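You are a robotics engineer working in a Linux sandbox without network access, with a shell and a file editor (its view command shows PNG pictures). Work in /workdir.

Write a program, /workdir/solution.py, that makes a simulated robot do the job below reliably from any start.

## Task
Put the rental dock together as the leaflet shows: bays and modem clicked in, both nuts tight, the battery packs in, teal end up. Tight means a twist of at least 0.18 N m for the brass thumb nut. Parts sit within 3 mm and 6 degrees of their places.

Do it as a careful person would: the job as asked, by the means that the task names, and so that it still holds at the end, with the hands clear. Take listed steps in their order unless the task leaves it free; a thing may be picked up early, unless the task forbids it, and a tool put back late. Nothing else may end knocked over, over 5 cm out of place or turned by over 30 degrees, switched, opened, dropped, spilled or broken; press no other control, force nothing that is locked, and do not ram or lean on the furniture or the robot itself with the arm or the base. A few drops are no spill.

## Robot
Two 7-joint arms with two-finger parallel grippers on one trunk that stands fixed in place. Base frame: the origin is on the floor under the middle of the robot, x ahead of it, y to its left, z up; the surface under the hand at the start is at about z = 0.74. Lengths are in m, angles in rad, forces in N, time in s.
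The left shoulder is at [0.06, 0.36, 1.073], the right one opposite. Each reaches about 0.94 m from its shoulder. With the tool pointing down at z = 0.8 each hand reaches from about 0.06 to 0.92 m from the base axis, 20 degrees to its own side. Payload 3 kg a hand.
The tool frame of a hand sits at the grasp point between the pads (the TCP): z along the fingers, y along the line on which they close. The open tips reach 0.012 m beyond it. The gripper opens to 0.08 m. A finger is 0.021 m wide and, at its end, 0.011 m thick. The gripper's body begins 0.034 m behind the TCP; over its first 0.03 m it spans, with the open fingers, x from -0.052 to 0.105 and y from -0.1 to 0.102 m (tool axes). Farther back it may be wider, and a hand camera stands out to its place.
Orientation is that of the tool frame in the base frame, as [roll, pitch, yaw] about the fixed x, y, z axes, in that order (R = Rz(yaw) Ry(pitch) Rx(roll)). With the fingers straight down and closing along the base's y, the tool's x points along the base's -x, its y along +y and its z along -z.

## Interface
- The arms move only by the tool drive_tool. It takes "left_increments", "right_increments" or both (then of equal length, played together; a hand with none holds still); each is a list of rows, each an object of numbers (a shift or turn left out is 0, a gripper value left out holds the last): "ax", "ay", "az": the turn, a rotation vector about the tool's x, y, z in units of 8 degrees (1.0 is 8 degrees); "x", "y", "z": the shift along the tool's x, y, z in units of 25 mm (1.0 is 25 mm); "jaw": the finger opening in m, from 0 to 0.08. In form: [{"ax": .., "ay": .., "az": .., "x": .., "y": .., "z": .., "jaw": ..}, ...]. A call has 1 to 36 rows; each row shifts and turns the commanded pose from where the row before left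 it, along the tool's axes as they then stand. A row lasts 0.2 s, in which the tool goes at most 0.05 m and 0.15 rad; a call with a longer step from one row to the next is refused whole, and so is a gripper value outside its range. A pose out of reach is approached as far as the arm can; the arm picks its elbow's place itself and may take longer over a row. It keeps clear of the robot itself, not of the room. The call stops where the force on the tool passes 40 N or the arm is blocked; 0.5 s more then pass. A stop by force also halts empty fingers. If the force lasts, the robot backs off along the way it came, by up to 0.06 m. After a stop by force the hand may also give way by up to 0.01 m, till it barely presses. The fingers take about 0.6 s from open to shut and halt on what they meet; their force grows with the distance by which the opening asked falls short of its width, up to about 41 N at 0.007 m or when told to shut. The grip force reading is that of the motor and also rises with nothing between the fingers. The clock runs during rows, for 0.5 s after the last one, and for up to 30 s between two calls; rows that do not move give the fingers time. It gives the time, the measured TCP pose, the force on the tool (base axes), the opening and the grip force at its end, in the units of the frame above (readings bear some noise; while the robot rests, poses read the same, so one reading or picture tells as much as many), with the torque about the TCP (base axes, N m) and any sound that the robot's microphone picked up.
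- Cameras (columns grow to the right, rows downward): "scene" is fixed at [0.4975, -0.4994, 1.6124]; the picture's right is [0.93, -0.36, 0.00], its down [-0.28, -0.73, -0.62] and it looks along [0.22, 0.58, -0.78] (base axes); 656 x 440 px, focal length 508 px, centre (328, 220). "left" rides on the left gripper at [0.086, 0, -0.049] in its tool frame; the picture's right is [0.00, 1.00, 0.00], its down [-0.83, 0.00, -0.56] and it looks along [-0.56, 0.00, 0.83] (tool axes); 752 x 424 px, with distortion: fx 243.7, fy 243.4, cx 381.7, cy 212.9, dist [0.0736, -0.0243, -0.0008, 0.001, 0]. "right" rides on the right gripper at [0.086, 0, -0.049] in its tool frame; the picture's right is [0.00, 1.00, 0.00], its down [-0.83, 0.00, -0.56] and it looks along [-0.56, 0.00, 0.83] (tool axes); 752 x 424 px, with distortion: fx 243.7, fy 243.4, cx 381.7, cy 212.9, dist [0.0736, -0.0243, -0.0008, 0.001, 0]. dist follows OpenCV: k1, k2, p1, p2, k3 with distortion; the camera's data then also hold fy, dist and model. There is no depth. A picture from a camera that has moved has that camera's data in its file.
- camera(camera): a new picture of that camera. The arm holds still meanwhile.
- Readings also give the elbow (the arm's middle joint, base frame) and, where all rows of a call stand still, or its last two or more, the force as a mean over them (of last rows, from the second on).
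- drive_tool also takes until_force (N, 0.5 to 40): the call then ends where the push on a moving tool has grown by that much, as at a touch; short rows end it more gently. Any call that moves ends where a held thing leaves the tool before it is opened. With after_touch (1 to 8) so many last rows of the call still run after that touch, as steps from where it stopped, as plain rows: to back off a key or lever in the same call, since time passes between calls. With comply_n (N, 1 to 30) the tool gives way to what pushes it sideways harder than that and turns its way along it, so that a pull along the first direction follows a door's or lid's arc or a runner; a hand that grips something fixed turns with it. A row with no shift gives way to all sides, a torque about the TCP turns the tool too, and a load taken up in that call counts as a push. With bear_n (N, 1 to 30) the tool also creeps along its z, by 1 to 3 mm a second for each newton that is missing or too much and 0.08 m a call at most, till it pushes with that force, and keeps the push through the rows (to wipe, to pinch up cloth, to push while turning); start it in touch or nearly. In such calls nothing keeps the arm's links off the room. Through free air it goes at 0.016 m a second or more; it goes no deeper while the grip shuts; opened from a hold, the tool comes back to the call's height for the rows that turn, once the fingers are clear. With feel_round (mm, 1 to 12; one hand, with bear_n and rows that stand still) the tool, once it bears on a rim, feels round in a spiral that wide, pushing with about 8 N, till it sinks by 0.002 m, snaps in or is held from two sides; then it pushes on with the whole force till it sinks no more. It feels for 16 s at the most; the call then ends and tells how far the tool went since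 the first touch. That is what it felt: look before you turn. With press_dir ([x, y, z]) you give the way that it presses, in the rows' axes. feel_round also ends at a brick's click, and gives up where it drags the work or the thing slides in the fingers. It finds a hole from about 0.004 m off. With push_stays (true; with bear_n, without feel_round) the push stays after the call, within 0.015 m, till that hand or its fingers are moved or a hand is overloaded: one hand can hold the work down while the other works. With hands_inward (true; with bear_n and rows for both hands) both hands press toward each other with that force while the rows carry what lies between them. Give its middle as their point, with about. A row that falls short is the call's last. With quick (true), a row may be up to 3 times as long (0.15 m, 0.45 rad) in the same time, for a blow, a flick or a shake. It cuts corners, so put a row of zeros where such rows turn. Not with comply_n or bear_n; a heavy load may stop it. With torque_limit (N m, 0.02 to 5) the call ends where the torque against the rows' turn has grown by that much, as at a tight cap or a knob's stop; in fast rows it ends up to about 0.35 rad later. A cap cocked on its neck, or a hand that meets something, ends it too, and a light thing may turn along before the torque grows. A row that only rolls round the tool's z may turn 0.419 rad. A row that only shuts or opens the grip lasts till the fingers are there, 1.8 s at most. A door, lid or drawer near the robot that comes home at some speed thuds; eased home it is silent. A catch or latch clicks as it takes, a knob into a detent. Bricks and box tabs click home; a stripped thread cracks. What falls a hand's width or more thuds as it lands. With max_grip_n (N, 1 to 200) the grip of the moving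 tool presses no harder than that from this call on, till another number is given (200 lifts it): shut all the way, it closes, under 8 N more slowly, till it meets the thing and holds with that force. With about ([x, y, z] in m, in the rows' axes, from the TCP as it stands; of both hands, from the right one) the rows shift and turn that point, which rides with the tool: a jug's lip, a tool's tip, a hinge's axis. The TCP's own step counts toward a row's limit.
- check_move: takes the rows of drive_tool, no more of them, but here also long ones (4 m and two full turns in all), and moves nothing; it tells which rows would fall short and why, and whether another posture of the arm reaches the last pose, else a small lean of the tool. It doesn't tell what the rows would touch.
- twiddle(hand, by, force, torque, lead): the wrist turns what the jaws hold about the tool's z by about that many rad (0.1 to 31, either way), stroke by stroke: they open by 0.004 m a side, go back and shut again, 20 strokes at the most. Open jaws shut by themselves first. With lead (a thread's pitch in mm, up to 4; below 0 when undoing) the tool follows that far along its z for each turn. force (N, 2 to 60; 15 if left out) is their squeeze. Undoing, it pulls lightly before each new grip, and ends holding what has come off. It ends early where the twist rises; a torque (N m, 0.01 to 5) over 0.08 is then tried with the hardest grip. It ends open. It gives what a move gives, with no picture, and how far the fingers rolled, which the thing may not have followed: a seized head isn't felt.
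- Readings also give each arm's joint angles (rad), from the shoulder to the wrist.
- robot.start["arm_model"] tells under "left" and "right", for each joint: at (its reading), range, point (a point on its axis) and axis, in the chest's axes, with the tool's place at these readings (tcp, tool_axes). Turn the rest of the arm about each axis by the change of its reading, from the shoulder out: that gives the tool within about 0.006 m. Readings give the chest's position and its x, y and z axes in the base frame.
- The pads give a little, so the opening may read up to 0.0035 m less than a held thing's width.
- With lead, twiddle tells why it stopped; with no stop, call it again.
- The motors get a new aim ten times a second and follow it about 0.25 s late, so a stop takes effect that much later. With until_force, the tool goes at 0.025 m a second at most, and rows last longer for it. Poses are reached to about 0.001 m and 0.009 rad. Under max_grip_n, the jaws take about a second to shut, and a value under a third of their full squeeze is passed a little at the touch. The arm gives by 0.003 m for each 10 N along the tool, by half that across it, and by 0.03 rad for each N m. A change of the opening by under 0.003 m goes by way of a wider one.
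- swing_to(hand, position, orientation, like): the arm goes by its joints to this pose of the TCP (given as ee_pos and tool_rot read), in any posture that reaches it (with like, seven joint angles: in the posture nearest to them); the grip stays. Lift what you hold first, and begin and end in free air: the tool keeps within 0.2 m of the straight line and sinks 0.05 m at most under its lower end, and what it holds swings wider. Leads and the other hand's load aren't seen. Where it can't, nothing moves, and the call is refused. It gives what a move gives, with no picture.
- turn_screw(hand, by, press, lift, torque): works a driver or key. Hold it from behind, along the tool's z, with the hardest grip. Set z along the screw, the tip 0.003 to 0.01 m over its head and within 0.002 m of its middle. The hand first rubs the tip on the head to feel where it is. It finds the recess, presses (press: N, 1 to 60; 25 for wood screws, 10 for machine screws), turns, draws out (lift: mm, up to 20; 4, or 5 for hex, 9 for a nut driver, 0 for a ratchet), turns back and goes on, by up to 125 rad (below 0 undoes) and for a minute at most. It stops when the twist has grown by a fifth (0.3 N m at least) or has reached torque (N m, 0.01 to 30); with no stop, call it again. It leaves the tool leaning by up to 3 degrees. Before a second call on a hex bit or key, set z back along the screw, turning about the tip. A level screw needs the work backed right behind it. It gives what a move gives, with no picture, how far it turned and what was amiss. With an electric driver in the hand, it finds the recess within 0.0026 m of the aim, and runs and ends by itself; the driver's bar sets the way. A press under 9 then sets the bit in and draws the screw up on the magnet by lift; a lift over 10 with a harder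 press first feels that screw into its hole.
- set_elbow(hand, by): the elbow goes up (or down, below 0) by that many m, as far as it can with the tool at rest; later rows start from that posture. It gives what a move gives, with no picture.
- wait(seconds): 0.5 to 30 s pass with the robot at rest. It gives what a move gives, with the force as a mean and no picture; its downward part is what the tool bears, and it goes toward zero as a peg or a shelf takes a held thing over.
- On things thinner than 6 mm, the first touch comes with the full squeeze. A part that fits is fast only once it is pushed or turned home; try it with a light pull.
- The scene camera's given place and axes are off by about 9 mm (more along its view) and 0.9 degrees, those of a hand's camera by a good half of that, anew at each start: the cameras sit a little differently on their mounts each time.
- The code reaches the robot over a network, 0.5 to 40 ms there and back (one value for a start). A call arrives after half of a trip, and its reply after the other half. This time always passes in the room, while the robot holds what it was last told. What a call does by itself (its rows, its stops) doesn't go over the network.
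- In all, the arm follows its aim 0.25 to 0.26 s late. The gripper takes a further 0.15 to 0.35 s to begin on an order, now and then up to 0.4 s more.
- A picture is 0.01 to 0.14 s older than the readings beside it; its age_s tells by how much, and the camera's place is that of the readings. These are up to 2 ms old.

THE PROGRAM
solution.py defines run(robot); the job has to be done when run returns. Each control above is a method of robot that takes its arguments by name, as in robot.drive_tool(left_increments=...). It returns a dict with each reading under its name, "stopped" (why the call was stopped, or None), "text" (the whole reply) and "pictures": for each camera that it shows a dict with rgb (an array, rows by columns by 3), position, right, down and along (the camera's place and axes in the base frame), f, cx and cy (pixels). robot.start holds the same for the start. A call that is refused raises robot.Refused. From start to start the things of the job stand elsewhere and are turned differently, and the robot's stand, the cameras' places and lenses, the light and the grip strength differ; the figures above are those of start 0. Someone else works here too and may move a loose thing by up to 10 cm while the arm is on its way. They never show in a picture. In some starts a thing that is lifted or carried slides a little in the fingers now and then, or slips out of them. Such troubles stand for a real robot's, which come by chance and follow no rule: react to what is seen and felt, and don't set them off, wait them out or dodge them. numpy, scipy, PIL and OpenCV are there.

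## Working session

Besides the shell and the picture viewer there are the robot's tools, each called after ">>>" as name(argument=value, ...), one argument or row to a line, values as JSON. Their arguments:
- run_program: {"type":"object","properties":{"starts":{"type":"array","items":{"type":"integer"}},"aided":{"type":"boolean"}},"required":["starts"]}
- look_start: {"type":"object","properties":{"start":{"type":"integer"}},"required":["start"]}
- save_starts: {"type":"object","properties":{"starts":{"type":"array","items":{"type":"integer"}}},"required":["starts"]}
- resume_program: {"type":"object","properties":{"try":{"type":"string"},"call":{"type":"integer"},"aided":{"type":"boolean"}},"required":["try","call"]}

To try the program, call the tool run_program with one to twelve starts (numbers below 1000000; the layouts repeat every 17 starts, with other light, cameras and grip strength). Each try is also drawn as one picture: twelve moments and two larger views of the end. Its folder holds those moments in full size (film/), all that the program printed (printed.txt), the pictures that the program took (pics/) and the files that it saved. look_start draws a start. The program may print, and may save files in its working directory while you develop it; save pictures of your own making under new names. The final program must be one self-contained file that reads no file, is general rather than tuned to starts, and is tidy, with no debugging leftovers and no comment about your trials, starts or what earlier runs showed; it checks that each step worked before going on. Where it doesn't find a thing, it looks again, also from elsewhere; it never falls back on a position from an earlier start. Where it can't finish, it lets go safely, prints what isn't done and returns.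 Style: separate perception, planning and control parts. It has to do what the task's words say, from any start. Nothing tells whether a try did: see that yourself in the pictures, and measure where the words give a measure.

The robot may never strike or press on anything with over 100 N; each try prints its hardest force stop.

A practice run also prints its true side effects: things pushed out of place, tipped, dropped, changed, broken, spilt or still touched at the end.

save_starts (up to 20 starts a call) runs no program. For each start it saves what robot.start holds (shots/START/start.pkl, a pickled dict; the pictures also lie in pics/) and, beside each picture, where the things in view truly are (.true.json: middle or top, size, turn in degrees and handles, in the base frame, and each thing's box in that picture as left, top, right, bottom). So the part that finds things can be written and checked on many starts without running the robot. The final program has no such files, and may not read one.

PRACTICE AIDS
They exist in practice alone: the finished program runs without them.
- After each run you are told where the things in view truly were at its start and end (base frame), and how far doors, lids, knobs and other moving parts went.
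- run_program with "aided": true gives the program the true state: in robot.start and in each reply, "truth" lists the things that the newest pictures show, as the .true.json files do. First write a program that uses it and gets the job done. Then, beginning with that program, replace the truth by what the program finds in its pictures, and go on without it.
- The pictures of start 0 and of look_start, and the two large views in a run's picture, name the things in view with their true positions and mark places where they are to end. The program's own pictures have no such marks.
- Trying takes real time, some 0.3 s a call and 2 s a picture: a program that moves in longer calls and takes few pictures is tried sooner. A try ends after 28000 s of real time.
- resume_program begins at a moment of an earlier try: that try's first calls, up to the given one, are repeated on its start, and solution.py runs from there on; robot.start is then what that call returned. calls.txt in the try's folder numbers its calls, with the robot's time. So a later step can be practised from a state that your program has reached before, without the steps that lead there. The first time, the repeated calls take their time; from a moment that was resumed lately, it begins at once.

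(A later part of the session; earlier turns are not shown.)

```bash
cd /workdir && wc -l src/* && cat src/00_geometry.py src/10_kit.py
```

```text
   74 src/00_geometry.py
  210 src/10_kit.py
  639 src/20_perception.py
  347 src/30_planning.py
  183 src/40_control.py
  381 src/50_job.py
 1834 total
"""Puts the power bank rental dock together.

The file has five parts: geometry, the kit's drawings, perception, planning and control.
The job itself, which ties them together, stands at the end.
"""
from collections import namedtuple
from functools import lru_cache
from itertools import groupby, product

import cv2
import numpy as np
from scipy.spatial.transform import Rotation

# ======================================================================================
# Geometry: poses are 4 x 4 matrices, lengths are in metres, angles in radians.
# ======================================================================================

MM = 0.001
X, Y, Z = np.eye(3)


def shift(vector):
    pose = np.eye(4)
    pose[:3, 3] = vector
    return pose


def turn(rotation_vector):
    pose = np.eye(4)
    pose[:3, :3] = cv2.Rodrigues(np.asarray(rotation_vector, float))[0]
    return pose


def inverse(pose):
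    result = np.eye(4)
    result[:3, :3] = pose[:3, :3].T
    result[:3, 3] = -pose[:3, 3] @ pose[:3, :3]
    return result


def apply(pose, points):
    return np.asarray(points) @ pose[:3, :3].T + pose[:3, 3]


def nudge(step):
    """The pose of a small step given as shift and rotation vector."""
    return shift(step[:3]) @ turn(step[3:])


def rotation_between(first, second):
    """Rotation vector, in the first pose's axes, that turns it into the second."""
    return Rotation.from_matrix(first[:3, :3].T @ second[:3, :3]).as_rotvec()


def unit(vectors):
    return vectors / np.sqrt(dot(vectors, vectors) + 1e-24)[..., None]


def dot(first, second):
    return np.einsum("...i,...i->...", first, second)


def wrap(angle, period=2 * np.pi):
    return (angle + period / 2) % period - period / 2


def heading(pose):
    return np.arctan2(pose[1, 0], pose[0, 0])


def tilt(pose):
    return np.arccos(np.clip(pose[2, 2], -1, 1))


# ======================================================================================
# The kit's drawings, in millimetres. A shape's origin is the middle of its underside and
# its axes are those of the finished dock: x to the back, y to the left, z up.
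# ======================================================================================

COLOURS = {
    "room": (75, 70, 64), "wood": (178, 134, 88), "table": (135, 77, 36),
    "teal": (48, 122, 103), "circuit": (43, 78, 47), "steel": (150, 146, 138),
    "grey": (140, 133, 128), "yellow": (230, 180, 52), "brass": (140, 106, 40), "knurl": (190, 120, 26),
    "green": (52, 66, 62), "black": (30, 29, 27), "card": (235, 190, 113),
    "shade": (40, 39, 38), "bore": (85, 58, 20), "plug": (100, 85, 70), "hand": (1, 1, 1),
}
MATERIALS = list(COLOURS)

Solid = namedtuple("Solid", "material low high round")
Edges = namedtuple("Edges", "point along first second radius solid")


def box(material, middle, size, bottom, top, round_=False):
    middle, half = np.array(middle, float), np.array(size, float) / 2
    return [Solid(MATERIALS.index(material), np.r_[middle - half, bottom] * MM,
                  np.r_[middle + half, top] * MM, round_)]


def cylinder(material, middle, diameter, bottom, top):
    return box(material, middle, (diameter, diameter), bottom, top, True)


def tube(material, middle, size, wall, bottom, top):
    (x, y), (length, width) = middle, size
    return [solid for side in (-0.5, 0.5) for solid in
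            box(material, (x + side * (length - wall), y), (wall, width), bottom, top)
            + box(material, (x, y + side * (width - wall)), (length, wall), bottom, top)]


def box_edges(solid, spacing, radii):
    """Points along a box's rounded edges, each with the normals of its two faces."""
    middle, half = (solid.low + solid.high) / 2, (solid.high - solid.low) / 2
    axes = np.eye(3)
    for a, sign_b, sign_c in product(range(3), (-1, 1), (-1, 1)):
        span, radius = half[a] - 2.5 * MM, radii[a]
        first, second = sign_b * axes[a - 1], sign_c * axes[a - 2]
        if span > 0.6 * MM:
            for place in np.linspace(-span, span, 2 + int(2 * span / spacing)):
                yield (middle + (first + second) * (half - radius) + place * axes[a],
                       axes[a], first, second, radius)


def cylinder_edges(solid, spacing, radii):
    """Points on a cylinder's rims, and on its axis for the outline of its side."""
    middle, half = (solid.low + solid.high) / 2, (solid.high - solid.low) / 2
    for angle in np.linspace(0, 2 * np.pi, max(10, int(7 * half[0] / spacing)), endpoint=False):
        out = np.array([np.cos(angle), np.sin(angle), 0])
        for face in (Z, -Z):
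            yield middle + (out + face) * (half - radii[0]), np.cross(Z, out), out, face, radii[0]
    span = half[2] - 2.5 * MM
    if span > 0.6 * MM:
        for place, along in product(np.linspace(-span, span, 2 + int(2 * span / spacing)), (Z, -Z)):
            yield middle + place * Z, along, 0 * Z, 0 * Z, half[0]


class Shape:
    """A union of boxes and upright cylinders, with sample points along its edges.

    rounding is the radius of the edges, or three of them for those along x, y and z."""

    def __init__(self, solids, spacing=3.0, rounding=0.3):
        self.materials, self.lows, self.highs, self.rounds = map(np.array, zip(*solids))
        self.low, self.high = self.lows.min(0), self.highs.max(0)
        self.middle, self.size = (self.low + self.high) / 2, self.high - self.low
        samples = [(*edge, index) for index, solid in enumerate(solids) for edge in
                   (cylinder_edges if solid.round else box_edges)(solid, spacing * MM, np.ones(3) * rounding * MM)]
        self.edges = edges = Edges(*map(np.array, zip(*samples)))
        self.corners = edges.point + edges.radius[:, None] * (edges.first + edges.second)


def surface(shape, spacing):
    """Points all over the faces of a shape's solids."""
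    points = []
    for low, high, round_ in zip(shape.lows, shape.highs, shape.rounds):
        grid = np.array(list(product(*(np.linspace(a, b, 2 + int((b - a) / spacing)) for a, b in zip(low, high)))))
        grid = grid[((grid == low) | (grid == high)).any(1)]
        if round_:
            outward = (grid - (low + high) / 2) * (1, 1, 0)
            grid += unit(outward) * abs(outward).max(1, keepdims=True) - outward
        points.extend(grid)
    return np.array(points)


class Part(Shape):
    """A part of the kit. Its hull, of one colour class, is what the search looks for;
    half_turn says that it is the same when turned by 180 degrees about its z."""

    def __init__(self, name, solids, hull, spacing, rounding, half_turn=True):
        super().__init__(solids, spacing, rounding)
        self.name, self.half_turn = name, half_turn
        self.skin = surface(self, 1.5 * spacing * MM)
        self.hull = Shape(hull, max(hull[0].high - hull[0].low) / MM / 4, 0)
        self.round = hull[0].round


class Thing:
    """A shape at a pose in the robot's base frame."""

    def __init__(self, shape, pose):
        self.shape, self.pose = shape, pose

    @property
    def middle(self):
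        return apply(self.pose, self.shape.middle)

    @property
    def points(self):
        return apply(self.pose, self.shape.corners)

    @property
    def bottom(self):
        return self.points[:, 2].min()


def at(place, height=0):
    return shift(np.r_[place, height] * MM)


ORIGIN = (0, 0)
BAY_PLACES = [(-15, 45), (-15, 0), (-15, -45)]
STUD_PLACES = [(-15, 95), (-15, -95)]
MODEM_PLACE, SIGN_PLACE = (44, 70), (48.1, 0)
FLOOR, RIM, SOCKET_TOP, MODEM_SOCKET_TOP, STUD_TOP = 12, 46, 23, 20.5, 71
PLATE, HOLDER_TOP, BAY_FLOOR = 6, 26, 8

CASE = Part(
    "case",
    tube("teal", ORIGIN, (130, 230.1), 3.6, 0, RIM) + box("circuit", ORIGIN, (122, 221.7), 1, FLOOR)
    + [wall for place in BAY_PLACES for wall in tube("steel", place, (77.2, 30.5), 2.5, FLOOR, SOCKET_TOP)]
    + tube("steel", MODEM_PLACE, (12.7, 26.5), 1.8, FLOOR, MODEM_SOCKET_TOP)
    + [solid for place in STUD_PLACES for solid in
       cylinder("brass", place, 13.7, FLOOR, RIM - 0.4) + cylinder("steel", place, 7.5, RIM - 0.4, STUD_TOP - 1.3)],
    box("teal", ORIGIN, (130, 230), 0, RIM), 5, (0, 0, 3.2), half_turn=False)
COVER = Part(
    "cover",
    box("green", (-58.2, 0), (13.8, 230.5), 0, PLATE) + box("green", (43.2, 0), (43.8, 230.5), 0, PLATE)
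    + [solid for side in (-1, 1) for solid in
       box("green", (0, side * 22.5), (130.2, 19.3), 0, PLATE)
       + box("green", (0, side * 86.55), (130.2, 57.4), 0, PLATE)]
    + [hole for place in STUD_PLACES for hole in cylinder("black", place, 9.9, PLATE - 1, PLATE + 0.05)]
    + tube("green", SIGN_PLACE, (18, 71), 5, PLATE, HOLDER_TOP)
    + box("black", SIGN_PLACE, (8, 61), PLATE, PLATE + 1),
    box("green", ORIGIN, (130, 230), 0, PLATE), 5, 0.3, half_turn=False)
BAY = Part("bay", tube("grey", ORIGIN, (70.2, 23.3), 1.65, 0, 50) + box("grey", ORIGIN, (68, 21), 0, 2)
           + box("shade", ORIGIN, (64, 16.3), 47.2, 47.3), box("grey", ORIGIN, (70, 23), 0, 50), 2.5, (0.1, 0.1, 2.6))
MODEM = Part("modem", box("yellow", ORIGIN, (14, 30), 10, 31) + box("plug", ORIGIN, (6, 20.3), 0, 10),
             box("yellow", ORIGIN, (14, 30), 10, 31), 1.5, 1.3)
NUT = Part("nut", cylinder("knurl", ORIGIN, 26.2, 5, 16) + cylinder("brass", ORIGIN, 26.1, 4.95, 16.05)
           + cylinder("brass", ORIGIN, 16.3, 0, 5) + cylinder("bore", ORIGIN, 8.5, -0.05, 16.1),
           cylinder("brass", ORIGIN, 26, 5, 16), 1.5, 0.15)
SIGN_PRINT = [("teal", y, 6.6, 70.7, 83.2) for y in (-14.35, -6.15, 2.05, 10.25)] + [
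    ("green", -19.9, 2.5, 93.2, 104.4), ("green", 16.9, 2.4, 93.2, 102.4), ("green", 16.9, 9.9, 102.4, 104.4)]
SIGN = Part("sign", box("card", ORIGIN, (3.1, 56), 0, 110)
            + [mark for face, (ink, y, width, bottom, top) in product((-1, 1), SIGN_PRINT)
               for mark in box(ink, (face, face * y), (1.2, width), bottom, top)],
            box("card", ORIGIN, (3.1, 56), 0, 110), 3, 0.1)
PACK = Part("pack", box("black", ORIGIN, (61.7, 14.6), 0, 118) + box("teal", ORIGIN, (61.7, 14.6), 118, 120)
            + box("teal", ORIGIN, (52, 14.7), 68, 113), box("black", ORIGIN, (62, 15), 0, 120), 3, 1.2)
KIT = {CASE: 1, COVER: 1, PACK: 3, SIGN: 1, BAY: 3, MODEM: 1, NUT: 2}

# The work board with its rails and stands, on its table; the origin is the case's place on it.
BOARD_AREA = np.array([[-125, -380], [295, 380]]) * MM
BOARD = Shape(
    box("wood", (85, 0), (420, 760), -8, 0) + box("table", (250, 0), (780, 818), -30, -8)
    + box("wood", (170, 75), (120, 10), 0, 10) + box("wood", (170, -75), (120, 10), 0, 10)
    + tube("wood", (55, 190), (18, 32), 4, 0, 8) + tube("wood", (165, -260), (15, 67), 5, 0, 25)
    + [wall for y in (-180, -235, -290) for wall in tube("wood", (-25, y), (74, 27), 3.5, 0, 28)], 8)
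UPRIGHT, ON_BACK, ON_SIDE = np.eye(4), turn(Y * np.pi / 2), turn(X * np.pi / 2)
STANCES = {BAY: [UPRIGHT, ON_SIDE], MODEM: [UPRIGHT, ON_BACK], NUT: [UPRIGHT, ON_BACK], COVER: [UPRIGHT],
           SIGN: [ON_BACK], PACK: [ON_SIDE]}
STANDS = {PACK: [at((-25, y)) for y in (-180, -235, -290)], SIGN: [at((165, -260))]}
LEAFLET = Shape([stair for k in range(10) for stair in box("card", (410 + 11 * k, 0), (200, 800), 0, 30 * k + 30)], 50)
BOARD_LEVEL, BOARD_THICKNESS, RAIL_HEIGHT = 0.748, 8 * MM, 10 * MM

# The leaflet's steps. A part goes to a place in the case, or in the part of the step that
# is its host. It meets the first rim at the height entry above that place and is past
# all rims below the height inside; push seats it.
Step = namedtuple("Step", "name part host place entry inside push")
STEPS = (
    [Step(f"bay {n}", BAY, None, at(place, FLOOR), (SOCKET_TOP - FLOOR) * MM, 9 * MM, 25)
     for n, place in enumerate(BAY_PLACES, 1)]
    + [Step("modem", MODEM, None, at(MODEM_PLACE, FLOOR), (MODEM_SOCKET_TOP - FLOOR) * MM, 7 * MM, 25),
       Step("cover", COVER, None, at(ORIGIN, RIM), (STUD_TOP - RIM) * MM, 3 * MM, 0)]
    + [Step(f"nut {n}", NUT, None, at(place, RIM + PLATE), (STUD_TOP - RIM - PLATE) * MM, 11 * MM, 0)
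       for n, place in enumerate(STUD_PLACES, 1)]
    + [Step("sign", SIGN, "cover", at(SIGN_PLACE, PLATE), (HOLDER_TOP - PLATE) * MM, 4 * MM, 0)]
    + [Step(f"pack {n}", PACK, f"bay {n}", at(ORIGIN, BAY_FLOOR), (50 - BAY_FLOOR) * MM, 4 * MM, 0) for n in (2, 1, 3)])
THREAD_LEAD, THREAD_LENGTH = 1.25 * MM / (2 * np.pi), 7.5 * MM

# The gripper in its tool frame: boxes and balls for its body, a finger's thickness from root to tip.
HAND = Shape(box("hand", ORIGIN, (64, 204), -125, -33) + box("hand", ORIGIN, (92, 50), -125, -44)
             + box("hand", (7, 0), (122, 94), -125, -48)
             + box("hand", (89, 0), (42, 32), -110, -49) + box("hand", ORIGIN, (120, 120), -280, -125), 100)
HAND_BALLS, BALL_RADIUS = np.array([(0, y, -74) for y in (-57, -25, 25, 57)]) * MM, 50 * MM
FINGER_PROFILE = [(27, -40, -13), (24, -13, -9), (19, -9, -4), (15.5, -4, 1), (13.5, 1, 6), (12, 6, 12)]
WIDEST = 0.08


def finger_shape(opening, margin=0):
    """Both fingers, oversize by a margin in millimetres on all but their inner faces."""
    inner = opening / MM / 2
    return Shape([solid for side in (-1, 1) for thickness, back, front in FINGER_PROFILE for solid in
                  box("hand", (0, side * (inner + thickness / 2 + margin)),
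                      (21 + 2 * margin, thickness + 2 * margin), back, front + margin)], 100)
```

```bash
cd /workdir && cat src/40_control.py src/50_job.py
```

```text
# ======================================================================================
# Control: the arms.
# ======================================================================================

NUT_OPENING, NUT_TWIST = 0.034, 0.35


class Trouble(Exception):
    """Something did not go as planned; place, if known, is where to look for what has changed."""

    def __init__(self, message, place=None):
        super().__init__(message)
        self.place = place


def rows_through(start, poses):
    """The rows of drive_tool that lead the tool from a pose through the others."""
    rows = []
    for before, after in zip([start, *poses], poses):
        step = np.r_[(inverse(before) @ after)[:3, 3] / 0.025, rotation_between(before, after) / np.radians(8)]
        rows.append(dict(zip(("x", "y", "z", "ax", "ay", "az"), map(float, step))))
    return rows


class Link:
    """The robot with its newest readings, and the number of clicks that it has heard."""

    def __init__(self, robot):
        self.robot, self.readings, self.clicks = robot, robot.start, 0

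    def call(self, control, **arguments):
        try:
            self.readings = getattr(self.robot, control)(**arguments)
        except self.robot.Refused as refusal:
            raise Trouble(f"the robot refused {control}: {refusal}") from refusal
        self.clicks += any("snap" in line for line in self.readings["text"].splitlines() if "heard" in line)
        return self.readings


class Arm:
    """One arm. While it carries a thing, hold is the thing's pose in the tool frame."""

    MOST_ROWS = 36

    def __init__(self, link, side):
        self.link, self.side, self.camera = link, side, Camera()
        self.load = self.hold = self.width = None

    def reading(self, name):
        return np.array(self.link.readings[f"{self.side}_{name}"])

    @property
    def pose(self):
        pose = shift(self.reading("ee_pos"))
        pose[:3, :3] = Rotation.from_euler("xyz", self.reading("tool_rot")).as_matrix()
        return pose

    @property
    def opening(self):
        return float(self.reading("width"))

    @property
    def holds_something(self):
        return self.load is not None and self.opening > self.width / 3

    def drive(self, rows, **options):
        """Plays rows; returns why they were stopped, if they were."""
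        for first in range(0, len(rows), self.MOST_ROWS):
            reply = self.link.call("drive_tool", **{f"{self.side}_increments": rows[first:first + self.MOST_ROWS]},
                                   **options)
            self._mind_load()
            if reply["stopped"]:
                return reply["stopped"]
        return None

    def _mind_load(self):
        if self.load:
            self.load.pose = self.pose @ self.hold
            if not self.holds_something:
                raise Trouble(f"the {self.load.shape.name} slipped out of the fingers", self.load.middle)

    def _path(self, corners, step, turn_step, ramp):
        return [pose for start, end in zip([self.pose, *corners], corners) if not np.allclose(start, end)
                for pose in between(self.side, start, end, step, turn_step, ramp)]

    def can_follow(self, *legs):
        """Whether all these lists of corners are ways, and in reach one after the other."""
        if not all(len(leg) for leg in legs):
            return False
        rows = rows_through(self.pose, self._path([corner for leg in legs for corner in leg], 0.3, 1.0, 1)) or [{}]
        try:
            reply = self.link.robot.check_move(**{f"{self.side}_increments": rows})
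        except self.link.robot.Refused:
            return False
        return "every row is in reach" in reply["text"]

    def glide(self, *corners, step=0.04):
        """Moves through free air in straight lines."""
        stopped = self.drive(rows_through(self.pose, self._path(corners, step, 0.14, 3)))
        if stopped or np.linalg.norm((self.pose - corners[-1])[:3, 3]) > 0.012:
            raise Trouble(f"the {self.side} arm did not get where it was sent ({stopped})")

    def align(self, pose, point=(0, 0, 0), tolerance=0.25 * MM):
        """Comes to a pose in free air so that a point of the tool frame is exactly in its place."""
        for _ in range(4):
            miss = apply(pose, point) - apply(self.pose, point)
            angle = np.linalg.norm(rotation_between(self.pose, pose))
            if np.linalg.norm(miss[:2]) < tolerance and abs(miss[2]) < MM and angle < 0.012:
                return
            if self.feel(pose, 6, 5 * MM, 0.1):
                raise Trouble(f"the {self.side} hand touched something where it should be free", self.pose[:3, 3])

    def feel(self, pose, force, step=MM, turn_step=0.02):
        """Moves to a pose unless the push grows by force on the way; returns whether it did."""
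        return bool(self.drive(rows_through(self.pose, self._path([pose], step, turn_step, 1)), until_force=force))

    def feel_round(self, force):
        """Searches in a small spiral for the opening under the held part, and presses it in."""
        self.drive([{}] * 2, bear_n=force, feel_round=4, press_dir=(-self.pose[2, :3]).tolist())

    def wedge(self):
        """Turns the held card in its slot till it touches both walls, so that it cannot lean."""
        axis = shift(self.load.middle)
        poses = [axis @ turn(Z * angle) @ inverse(axis) @ self.pose for angle in np.linspace(0.003, 0.07, 22)]
        self.drive(rows_through(self.pose, poses), torque_limit=0.12)

    def grip(self, opening):
        self.drive([{"jaw": float(opening)}])

    def take(self, thing, grasp):
        """Shuts the fingers on a thing that lies between them."""
        self.grip(0)
        self.link.call("wait", seconds=0.5)
        if not max(grasp.width - 4.5 * MM, 0.3 * MM) < self.opening < grasp.width + 1.5 * MM:
            raise Trouble(f"the fingers did not close well on the {thing.shape.name}", thing.middle)
        meant = thing.pose @ grasp.pose
        miss = np.r_[(inverse(self.pose) @ meant)[:3, 3], rotation_between(self.pose, meant)] * (1, 0, 1, 0, 1, 0)
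        self.load, self.hold, self.width = thing, nudge(miss) @ inverse(grasp.pose), grasp.width

    def release(self):
        """Lets go in two stages, so as not to jolt the thing, and draws the hand back."""
        self.load = None
        for gap in (0.4 * MM, 2.2 * MM):
            self.grip(opening_for(self.width, gap))
        self.glide(backed_off(self.pose, 0.04), step=0.015)

    @property
    def twist(self):
        """The torque with which something resists a clockwise turn about the vertical."""
        return self.reading("ft_torque")[2]

    def screw(self, stroke, height):
        """Turns the nut between the open fingers down its thread, stroke by stroke; returns the twist reached."""
        back, seated = [], False
        for _ in range(int(1.6 * THREAD_LENGTH / THREAD_LEAD / STROKE_STEP / (len(stroke) - 1)) + 2):
            self.drive(back + [{"jaw": 0.0}])
            poses = [raised(pose, max(height - THREAD_LEAD * STROKE_STEP * k, 0)) for k, pose in enumerate(stroke)]
            if not seated:
                seated = bool(self.drive(rows_through(self.pose, poses[1:]), torque_limit=0.1))
            while seated and self.twist < NUT_TWIST and hand_yaw(self.side, self.pose) > hand_yaw(self.side, poses[-1]):
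                axis = shift(apply(poses[0], Z * 6 * MM))
                self.drive(rows_through(self.pose, [axis @ turn(Z * -0.05) @ inverse(axis) @ self.pose]))
            if self.twist >= NUT_TWIST:
                break
            turned = hand_yaw(self.side, poses[0]) - hand_yaw(self.side, self.pose)
            height, seated = max(height - THREAD_LEAD * turned, 0), False
            passed = [raised(pose, height) for pose in stroke[:int(abs(turned) / STROKE_STEP) + 1]]
            back = [{"jaw": NUT_OPENING}] + rows_through(self.pose, passed[::-1])
        return self.twist

    def view(self, picture):
        return View(picture, self.camera, [Thing(finger_shape(self.opening, 1.5), self.pose)])

    def look(self):
        """A picture, taken once the arm has come to rest."""
        for _ in range(4):
            before = self.pose
            self.link.call("wait", seconds=0.5)
            if abs(self.pose - before)[:3, 3].max() < 0.35 * MM and abs(self.pose - before).max() < 0.003:
                break
        self._mind_load()
        return self.view(self.link.robot.camera(camera=self.side)["pictures"][self.side])

# ======================================================================================
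# The job.
# ======================================================================================

# Views as (target's place and height in millimetres from the case, the hand's yaw, the camera's slant).
# Yaws are those of the left hand; the right hand mirrors them.
RING = [((23, 19, 30), 0.7, 0.3), ((30, 0, 30), 0, 0.75), ((19, -23, 30), -0.9, 0.2),
        ((0, -30, 30), -1.6, 0.65), ((-26, -15, 30), -2.6, 0.45)]
ZONES = {
    "left": [((80, 300, 10), -1.3, 0.5), ((-60, 120, 10), -0.5, 0.15), ((190, 220, 10), 0, 0.6),
             ((30, 280, 10), 0.6, 0.45)],
    "right": [((200, 0, 10), -1.3, 0.5), ((-70, -60, 10), -0.3, 0.15), ((70, -250, 50), 0.5, 0.5)],
}
CLOSE_UPS = [(0.5, 0.25), (-0.7, 0.5), (-2.0, 0.35)]
ATTEMPTS = 12
TOLERANCE = 2.4 * MM


class Job:
    def __init__(self, robot):
        self.link, self.world = Link(robot), World()
        self.arms = {side: Arm(self.link, side) for side in SHOULDERS}
        self.done, self.clicked = [], []
        self.shunned = []  # tool poses that have failed in the present step
        self.hunts = 0

    # ---- Getting about -----------------------------------------------------------------

    def is_parked(self, side):
        return abs(self.arms[side].pose - PARKING[side]).max() < 0.03

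    def park(self, side):
        if not self.is_parked(side):
            self.travel(self.arms[side], PARKING[side])

    def use(self, side):
        """That arm, with the other one out of its way."""
        self.park("left" if side == "right" else "right")
        return self.arms[side]

    def way(self, arm, pose):
        return route(self.world, arm.side, arm.pose, pose, arm.load, arm.hold)

    def travel(self, arm, pose):
        corners = self.way(arm, pose)
        if not corners:
            raise Trouble(f"there is no free way for the {arm.side} arm")
        arm.glide(*corners)

    # ---- Looking -----------------------------------------------------------------------

    def look_from(self, side, sights):
        """Pictures of (target, yaw, slant) sights by one hand, leaving out those that it cannot reach."""
        arm, views = self.use(side), []
        arm.grip(WIDEST)
        for target, yaw, slant in sights:
            yaw *= np.sign(SHOULDERS[side][1])
            corners = self.way(arm, viewpoint(side, np.array(target), yaw, slant, 0.23))
            if arm.can_follow(corners):
                arm.glide(*corners)
                views.append(arm.look())
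        return views

    def on_board(self, sights):
        return [(apply(self.world.board.pose, np.array(place) * MM), yaw, slant) for place, yaw, slant in sights]

    def find_case(self, attempt):
        world = self.world
        views = [] if attempt else [arm.view(self.link.robot.start["pictures"][side])
                                    for side, arm in self.arms.items()]
        for side, y in (("left", 0.12 - 0.06 * attempt), ("right", -0.12)):
            views += self.look_from(side, [((0.68, y, 0.86), -0.5 * attempt, 0.35)])
            if world.spot_case(views):
                return views
        raise Trouble("the case is nowhere to be seen")

    def survey(self):
        """Finds the case, calibrates the hand cameras on it and finds all parts."""
        for attempt in range(3):
            wide, ring = self.find_case(attempt), []
            for side in SHOULDERS:
                ring += self.look_from(side, self.on_board(RING))
                wide += self.look_from(side, self.on_board(ZONES[side]))
            if self.world.calibrate(ring, wide):
                self.world.expect_in_stands()
                self.world.take_stock(wide + ring[1::2])
                return
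        raise Trouble("the pictures of the case do not fit together")

    def hunt(self, place=None):
        """Looks closely at a place, and then all over the board, until nothing is missing; each time from elsewhere."""
        world, views, veer = self.world, [], 0.5 * np.sin(2.4 * self.hunts)
        self.hunts += 1
        rounds = [(side, self.on_board(ZONES[side] + RING[::2])) for side in SHOULDERS]
        if place is not None:
            side = min(SHOULDERS, key=lambda side: np.linalg.norm(place - SHOULDERS[side]))
            rounds.insert(0, (side, [(np.r_[place[:2], BOARD_LEVEL], *angles) for angles in CLOSE_UPS]))
        for side, sights in rounds:
            views += self.look_from(side, [(target, yaw + veer, slant) for target, yaw, slant in sights])
            if views:
                world.follow(world.case, views)
                world.take_stock(views)
            if not world.missing():
                return

    def check_load(self, arm, views):
        """Sees how the part sits in the fingers; its weight may pivot it the more, the farther out it hangs."""
        frame = hanging(arm.pose)
        lever = abs(apply(inverse(frame), arm.load.middle)[0])
        seen = self.world.follow(arm.load, views, (SLIDING + np.r_[0, 0, 0, 0, lever, 0], PIVOTING), frame)
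        arm.hold = inverse(arm.pose) @ arm.load.pose
        return seen

    def check_dock(self, views):
        if not self.world.follow(self.world.case, views):
            raise Trouble("the dock is not where it was", self.world.case.middle)

    # ---- Handling ----------------------------------------------------------------------

    def first_feasible(self, transfers):
        """The first of the transfers that its arm can carry out, if any."""
        refused = {side: [] for side in SHOULDERS}
        for transfer in transfers:
            side, thing, grasp = transfer[:3]
            pick, place = ends = np.array([thing.pose, transfer.goal]) @ grasp.pose
            if np.any(resembling(ends, refused[side])):
                continue
            arm = self.use(side)
            fetch = self.way(arm, backed_off(pick, HOVER)), [pick]
            if arm.can_follow(*fetch, route(self.world, side, pick, place, thing, inverse(grasp.pose))):
                return transfer
            refused[side].append(place if arm.can_follow(*fetch) else pick)
            self.shunned.append(refused[side][-1])
        return None

    def choose(self, step):
        """The best transfer toward a step; what lies on the dock goes first, and a neighbour in the way is moved."""
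        world = self.world
        hand_costs = np.array([0.1 * self.is_parked(side) for side in SHOULDERS])
        things = [thing for thing in world.loose if thing.shape is step.part]
        strays = [thing for thing in world.loose if world.on_dock(thing)]
        neighbours = [other for other in world.loose if other.shape not in STANDS and other.shape is not step.part
                      and any(np.linalg.norm(other.middle - thing.middle) < 0.13 for thing in things)]
        for movers, goal in (([thing for thing in strays if thing not in things], None),
                             ([thing for thing in strays if thing in things], world.goal(step)),
                             ([thing for thing in things if thing not in strays], world.goal(step)),
                             (neighbours, None)):
            transfer = self.first_feasible(plans(world, movers, goal, hand_costs, self.shunned))
            if transfer:
                return transfer
        raise Trouble(f"no hand can get at a {step.part.name}", things[0].middle if things else None)

    def approach(self, arm, thing, tool):
        """Brings the hand to just above a pose in a thing's frame, looking twice whether all is as planned."""
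        world, planned, views = self.world, thing.pose @ tool, []
        self.travel(arm, backed_off(planned, HOVER))
        for height in (0.03, 0.027):
            views.append(arm.look())
            near = [other for other in world.loose if np.linalg.norm(other.middle - thing.middle) < 0.15]
            if not world.follow(thing, views):
                world.loose.remove(thing)
            if thing not in world.loose or len(views) == 1 and world.drop_absent(views, near):
                raise Trouble(f"something has changed round the {thing.shape.name}", planned[:3, 3])
            if abs(thing.pose @ tool - planned)[:3, 3].max() > 6 * MM:
                raise Trouble(f"the {thing.shape.name} has moved", planned[:3, 3])
            arm.align(backed_off(thing.pose @ tool, height), tolerance=0.6 * MM)

    def pick(self, arm, transfer):
        """Takes a thing and lifts it. Fingers that are to end just above the ground feel for it."""
        thing, grasp = transfer.thing, transfer.grasp
        arm.grip(transfer.opening)
        self.approach(arm, thing, grasp.pose)
        pose = thing.pose @ grasp.pose
        try:
            skims = apply(pose, finger_points(transfer.opening))[:, 2].min() < thing.bottom + 1.5 * MM
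            touched = arm.feel(backed_off(pose, 4 * MM * skims), 4, 2.5 * MM)
            if touched or skims and arm.feel(backed_off(pose, -2 * MM), 2.5, 0.5 * MM):
                if np.linalg.norm((arm.pose - pose)[:3, 3]) > 2.5 * MM:
                    raise Trouble(f"the hand touched something on its way to the {thing.shape.name}", thing.middle)
                arm.glide(backed_off(arm.pose, 0.5 * MM))
            arm.take(thing, grasp)
        except Trouble:
            self.shunned.append(pose)
            raise
        if arm.feel(raised(pose, 0.04), 7, 5 * MM) or not self.check_load(arm, [arm.look()]):
            self.shunned.append(pose)
            arm.feel(pose, 10, 2 * MM)
            arm.release()
            raise Trouble(f"the {thing.shape.name} does not come up with the hand as it should", thing.middle)

    def lower(self, arm, base, goal, entry, inside, push=0):
        """Lowers the held part to a goal on the board or the case, and presses it home if it is to click.

        It meets the first rim at the height entry and is past all rims below the height inside."""
        place, clicks = inverse(base.pose) @ goal, self.link.clicks

        def above(height):
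            return raised(base.pose @ place, height) @ inverse(arm.hold)

        def height():
            return arm.pose[2, 3] - above(0)[2, 3]

        def check():
            views = [arm.look()]
            self.check_load(arm, views)
            if base is self.world.case:
                self.check_dock(views)

        self.travel(arm, above(entry + 0.025))
        for _ in range(3):
            check()
            arm.align(above(entry + 9 * MM), arm.hold[:3, 3], 0.6 * MM)
            check()
            arm.align(above(entry + 4 * MM), arm.hold[:3, 3])
            arm.feel(above(-3 * MM), 4)
            for _ in range(2):
                if height() > inside:
                    arm.feel_round(max(push, 8))
            if push and height() < inside:
                arm.feel(raised(arm.pose, -0.015), push)
            if self.link.clicks > clicks if push else height() < inside:
                return
            arm.glide(raised(arm.pose, entry + 0.02 - height()), step=0.01)
        self.shunned.append(above(0))
        raise Trouble(f"the {arm.load.shape.name} does not go into its place", goal[:3, 3])

    def set_down(self, arm, goal):
        """Puts the held part on the board or into a stand."""
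        thing, bare = arm.load, Terrain([self.world.board])
        rim = -bare.gaps(apply(goal, thing.shape.skin), bare.wide).min()
        self.lower(arm, self.world.board, goal, max(rim, 0), 12 * MM)
        arm.release()
        thing.pose = goal

    def insert(self, arm, step, goal):
        """Puts the held part into its place in the dock and looks how it sits."""
        thing = arm.load
        self.lower(arm, self.world.case, goal, step.entry, step.inside, step.push)
        if step.push:
            self.clicked.append(step.name)
        if step.part is SIGN:
            arm.wedge()
        arm.release()
        thing.pose = raised(thing.pose, (goal - thing.pose)[2, 3] * (step.part is not NUT))
        self.inspect(arm, thing)

    def inspect(self, arm, thing):
        """Fits a part in the dock to a new picture."""
        views = [arm.look()]
        self.check_dock(views)
        if not self.world.follow(thing, views, [SEATED * (1, 1, 4 if thing.shape is NUT else 1, 1, 1, 1)], thing.pose):
            raise Trouble(f"the {thing.shape.name} is not seen in its place", thing.middle)

    def tighten(self, step):
        """Runs a nut that sits on its stud down and twists it tight."""
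        world, nut = self.world, self.world.built[step.name]
        height = np.clip(nut.pose[2, 3] - world.goal(step)[2, 3], 0, THREAD_LENGTH)
        for side, stroke in strokes(world.terrain(nut), world.goal(step), NUT_OPENING):
            arm = self.use(side)
            corners = self.way(arm, raised(stroke[0], height + 0.025))
            if arm.can_follow(corners, stroke[::4], stroke[-1:]):
                break
        else:
            raise Trouble(f"no hand can turn {step.name}")
        arm.grip(NUT_OPENING)
        arm.glide(*corners)
        seat = world.goal(step)
        self.check_dock([arm.look()])
        stroke = shift((world.goal(step) - seat)[:3, 3]) @ stroke
        arm.align(raised(stroke[0], height + 0.022))
        if arm.feel(raised(stroke[0], height), 5, 2.5 * MM):
            raise Trouble(f"the hand touched something on its way to {step.name}", nut.middle)
        twist = arm.screw(stroke, height)
        arm.grip(NUT_OPENING)
        arm.glide(raised(arm.pose, 0.04), step=0.015)
        nut.pose = world.goal(step)
        self.inspect(arm, nut)
        if twist < NUT_TWIST or nut.pose[2, 3] > world.goal(step)[2, 3] + 2 * MM:
            raise Trouble(f"{step.name} is not tight", nut.middle)

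    # ---- The steps ---------------------------------------------------------------------

    def is_placed(self, step):
        """Whether a step's part sits in its place; one that has clicked in is taken as it is."""
        if step.push and step.name not in self.clicked:
            return False
        return self.world.adopt(step, TOLERANCE * (3 if step.push else 1.5 if step.part is NUT else 1))

    def advance(self, step):
        """Works toward a step by one transfer; tells whether the step is done."""
        if not self.is_placed(step):
            if step.name in self.clicked:
                raise Trouble(f"the {step.name} has clicked but is not seen in its place", self.world.goal(step)[:3, 3])
            transfer = self.choose(step)
            arm = self.arms[transfer.side]
            self.pick(arm, transfer)
            if transfer.final:
                self.insert(arm, step, transfer.goal)
            else:
                self.set_down(arm, transfer.goal)
            return False
        if step.part is NUT:
            self.tighten(step)
        return True

    def free_hands(self):
        """Puts down what a hand still holds and takes both hands up."""
        for arm in self.arms.values():
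            if arm.holds_something:
                grasp = Grasp(inverse(arm.hold), arm.width, 0)
                for goal in set_downs(self.world, arm.side, arm.load, grasp, self.shunned):
                    if arm.can_follow(self.way(arm, goal @ grasp.pose)):
                        self.set_down(arm, goal)
                        break
                else:
                    arm.feel(raised(arm.pose, -0.2), 3, 3 * MM)
                    arm.release()
            if arm.load:
                self.world.loose.remove(arm.load)
                arm.load = None
            if arm.pose[2, 3] < 0.93:
                arm.grip(opening_for(arm.opening, 2.2 * MM))
                clear = backed_off(arm.pose, 0.03)
                arm.glide(clear, raised(clear, max(0.94 - clear[2, 3], 0)), step=0.015)

    def carry_out(self, step):
        """Works at a step until it is done, looking round anew after each trouble."""
        trouble, self.shunned = None, []
        for _ in range(ATTEMPTS):
            try:
                if trouble or self.world.missing():
                    self.free_hands()
                    self.hunt(trouble and trouble.place)
                    trouble = None
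                if self.advance(step):
                    return
            except Trouble as caught:
                print(f"{step.name}: {caught}")
                trouble = caught
                self.world.doubt(step)
        raise Trouble(f"the {step.name} could not be fitted")

    def review(self):
        """Looks at the finished dock from all round and puts right what sits in it loosely and has shifted."""
        world = self.world
        views = self.look_from("right", self.on_board(RING[::2]))
        self.check_dock(views)
        steps = [step for step in STEPS if step.host]
        for step in steps:
            world.doubt(step)
            if not world.follow(world.loose[-1], views, [SEATED], world.loose[-1].pose):
                world.loose.pop()
            if not self.is_placed(step):
                self.done.remove(step.name)

    def work(self):
        self.survey()
        for first_pass in (True, False):
            for step in STEPS:
                if step.name not in self.done:
                    self.carry_out(step)
                    self.done.append(step.name)
            if first_pass:
                self.review()

    def leave(self):
        self.free_hands()
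        for side in SHOULDERS:
            self.park(side)


def run(robot):
    job = Job(robot)
    for stage in (job.work, job.leave):
        try:
            stage()
        except Trouble as trouble:
            print(f"Stopped: {trouble}")
    undone = [step.name for step in STEPS if step.name not in job.done]
    print("Not done: " + ", ".join(undone) if undone else "The dock is put together.")
```

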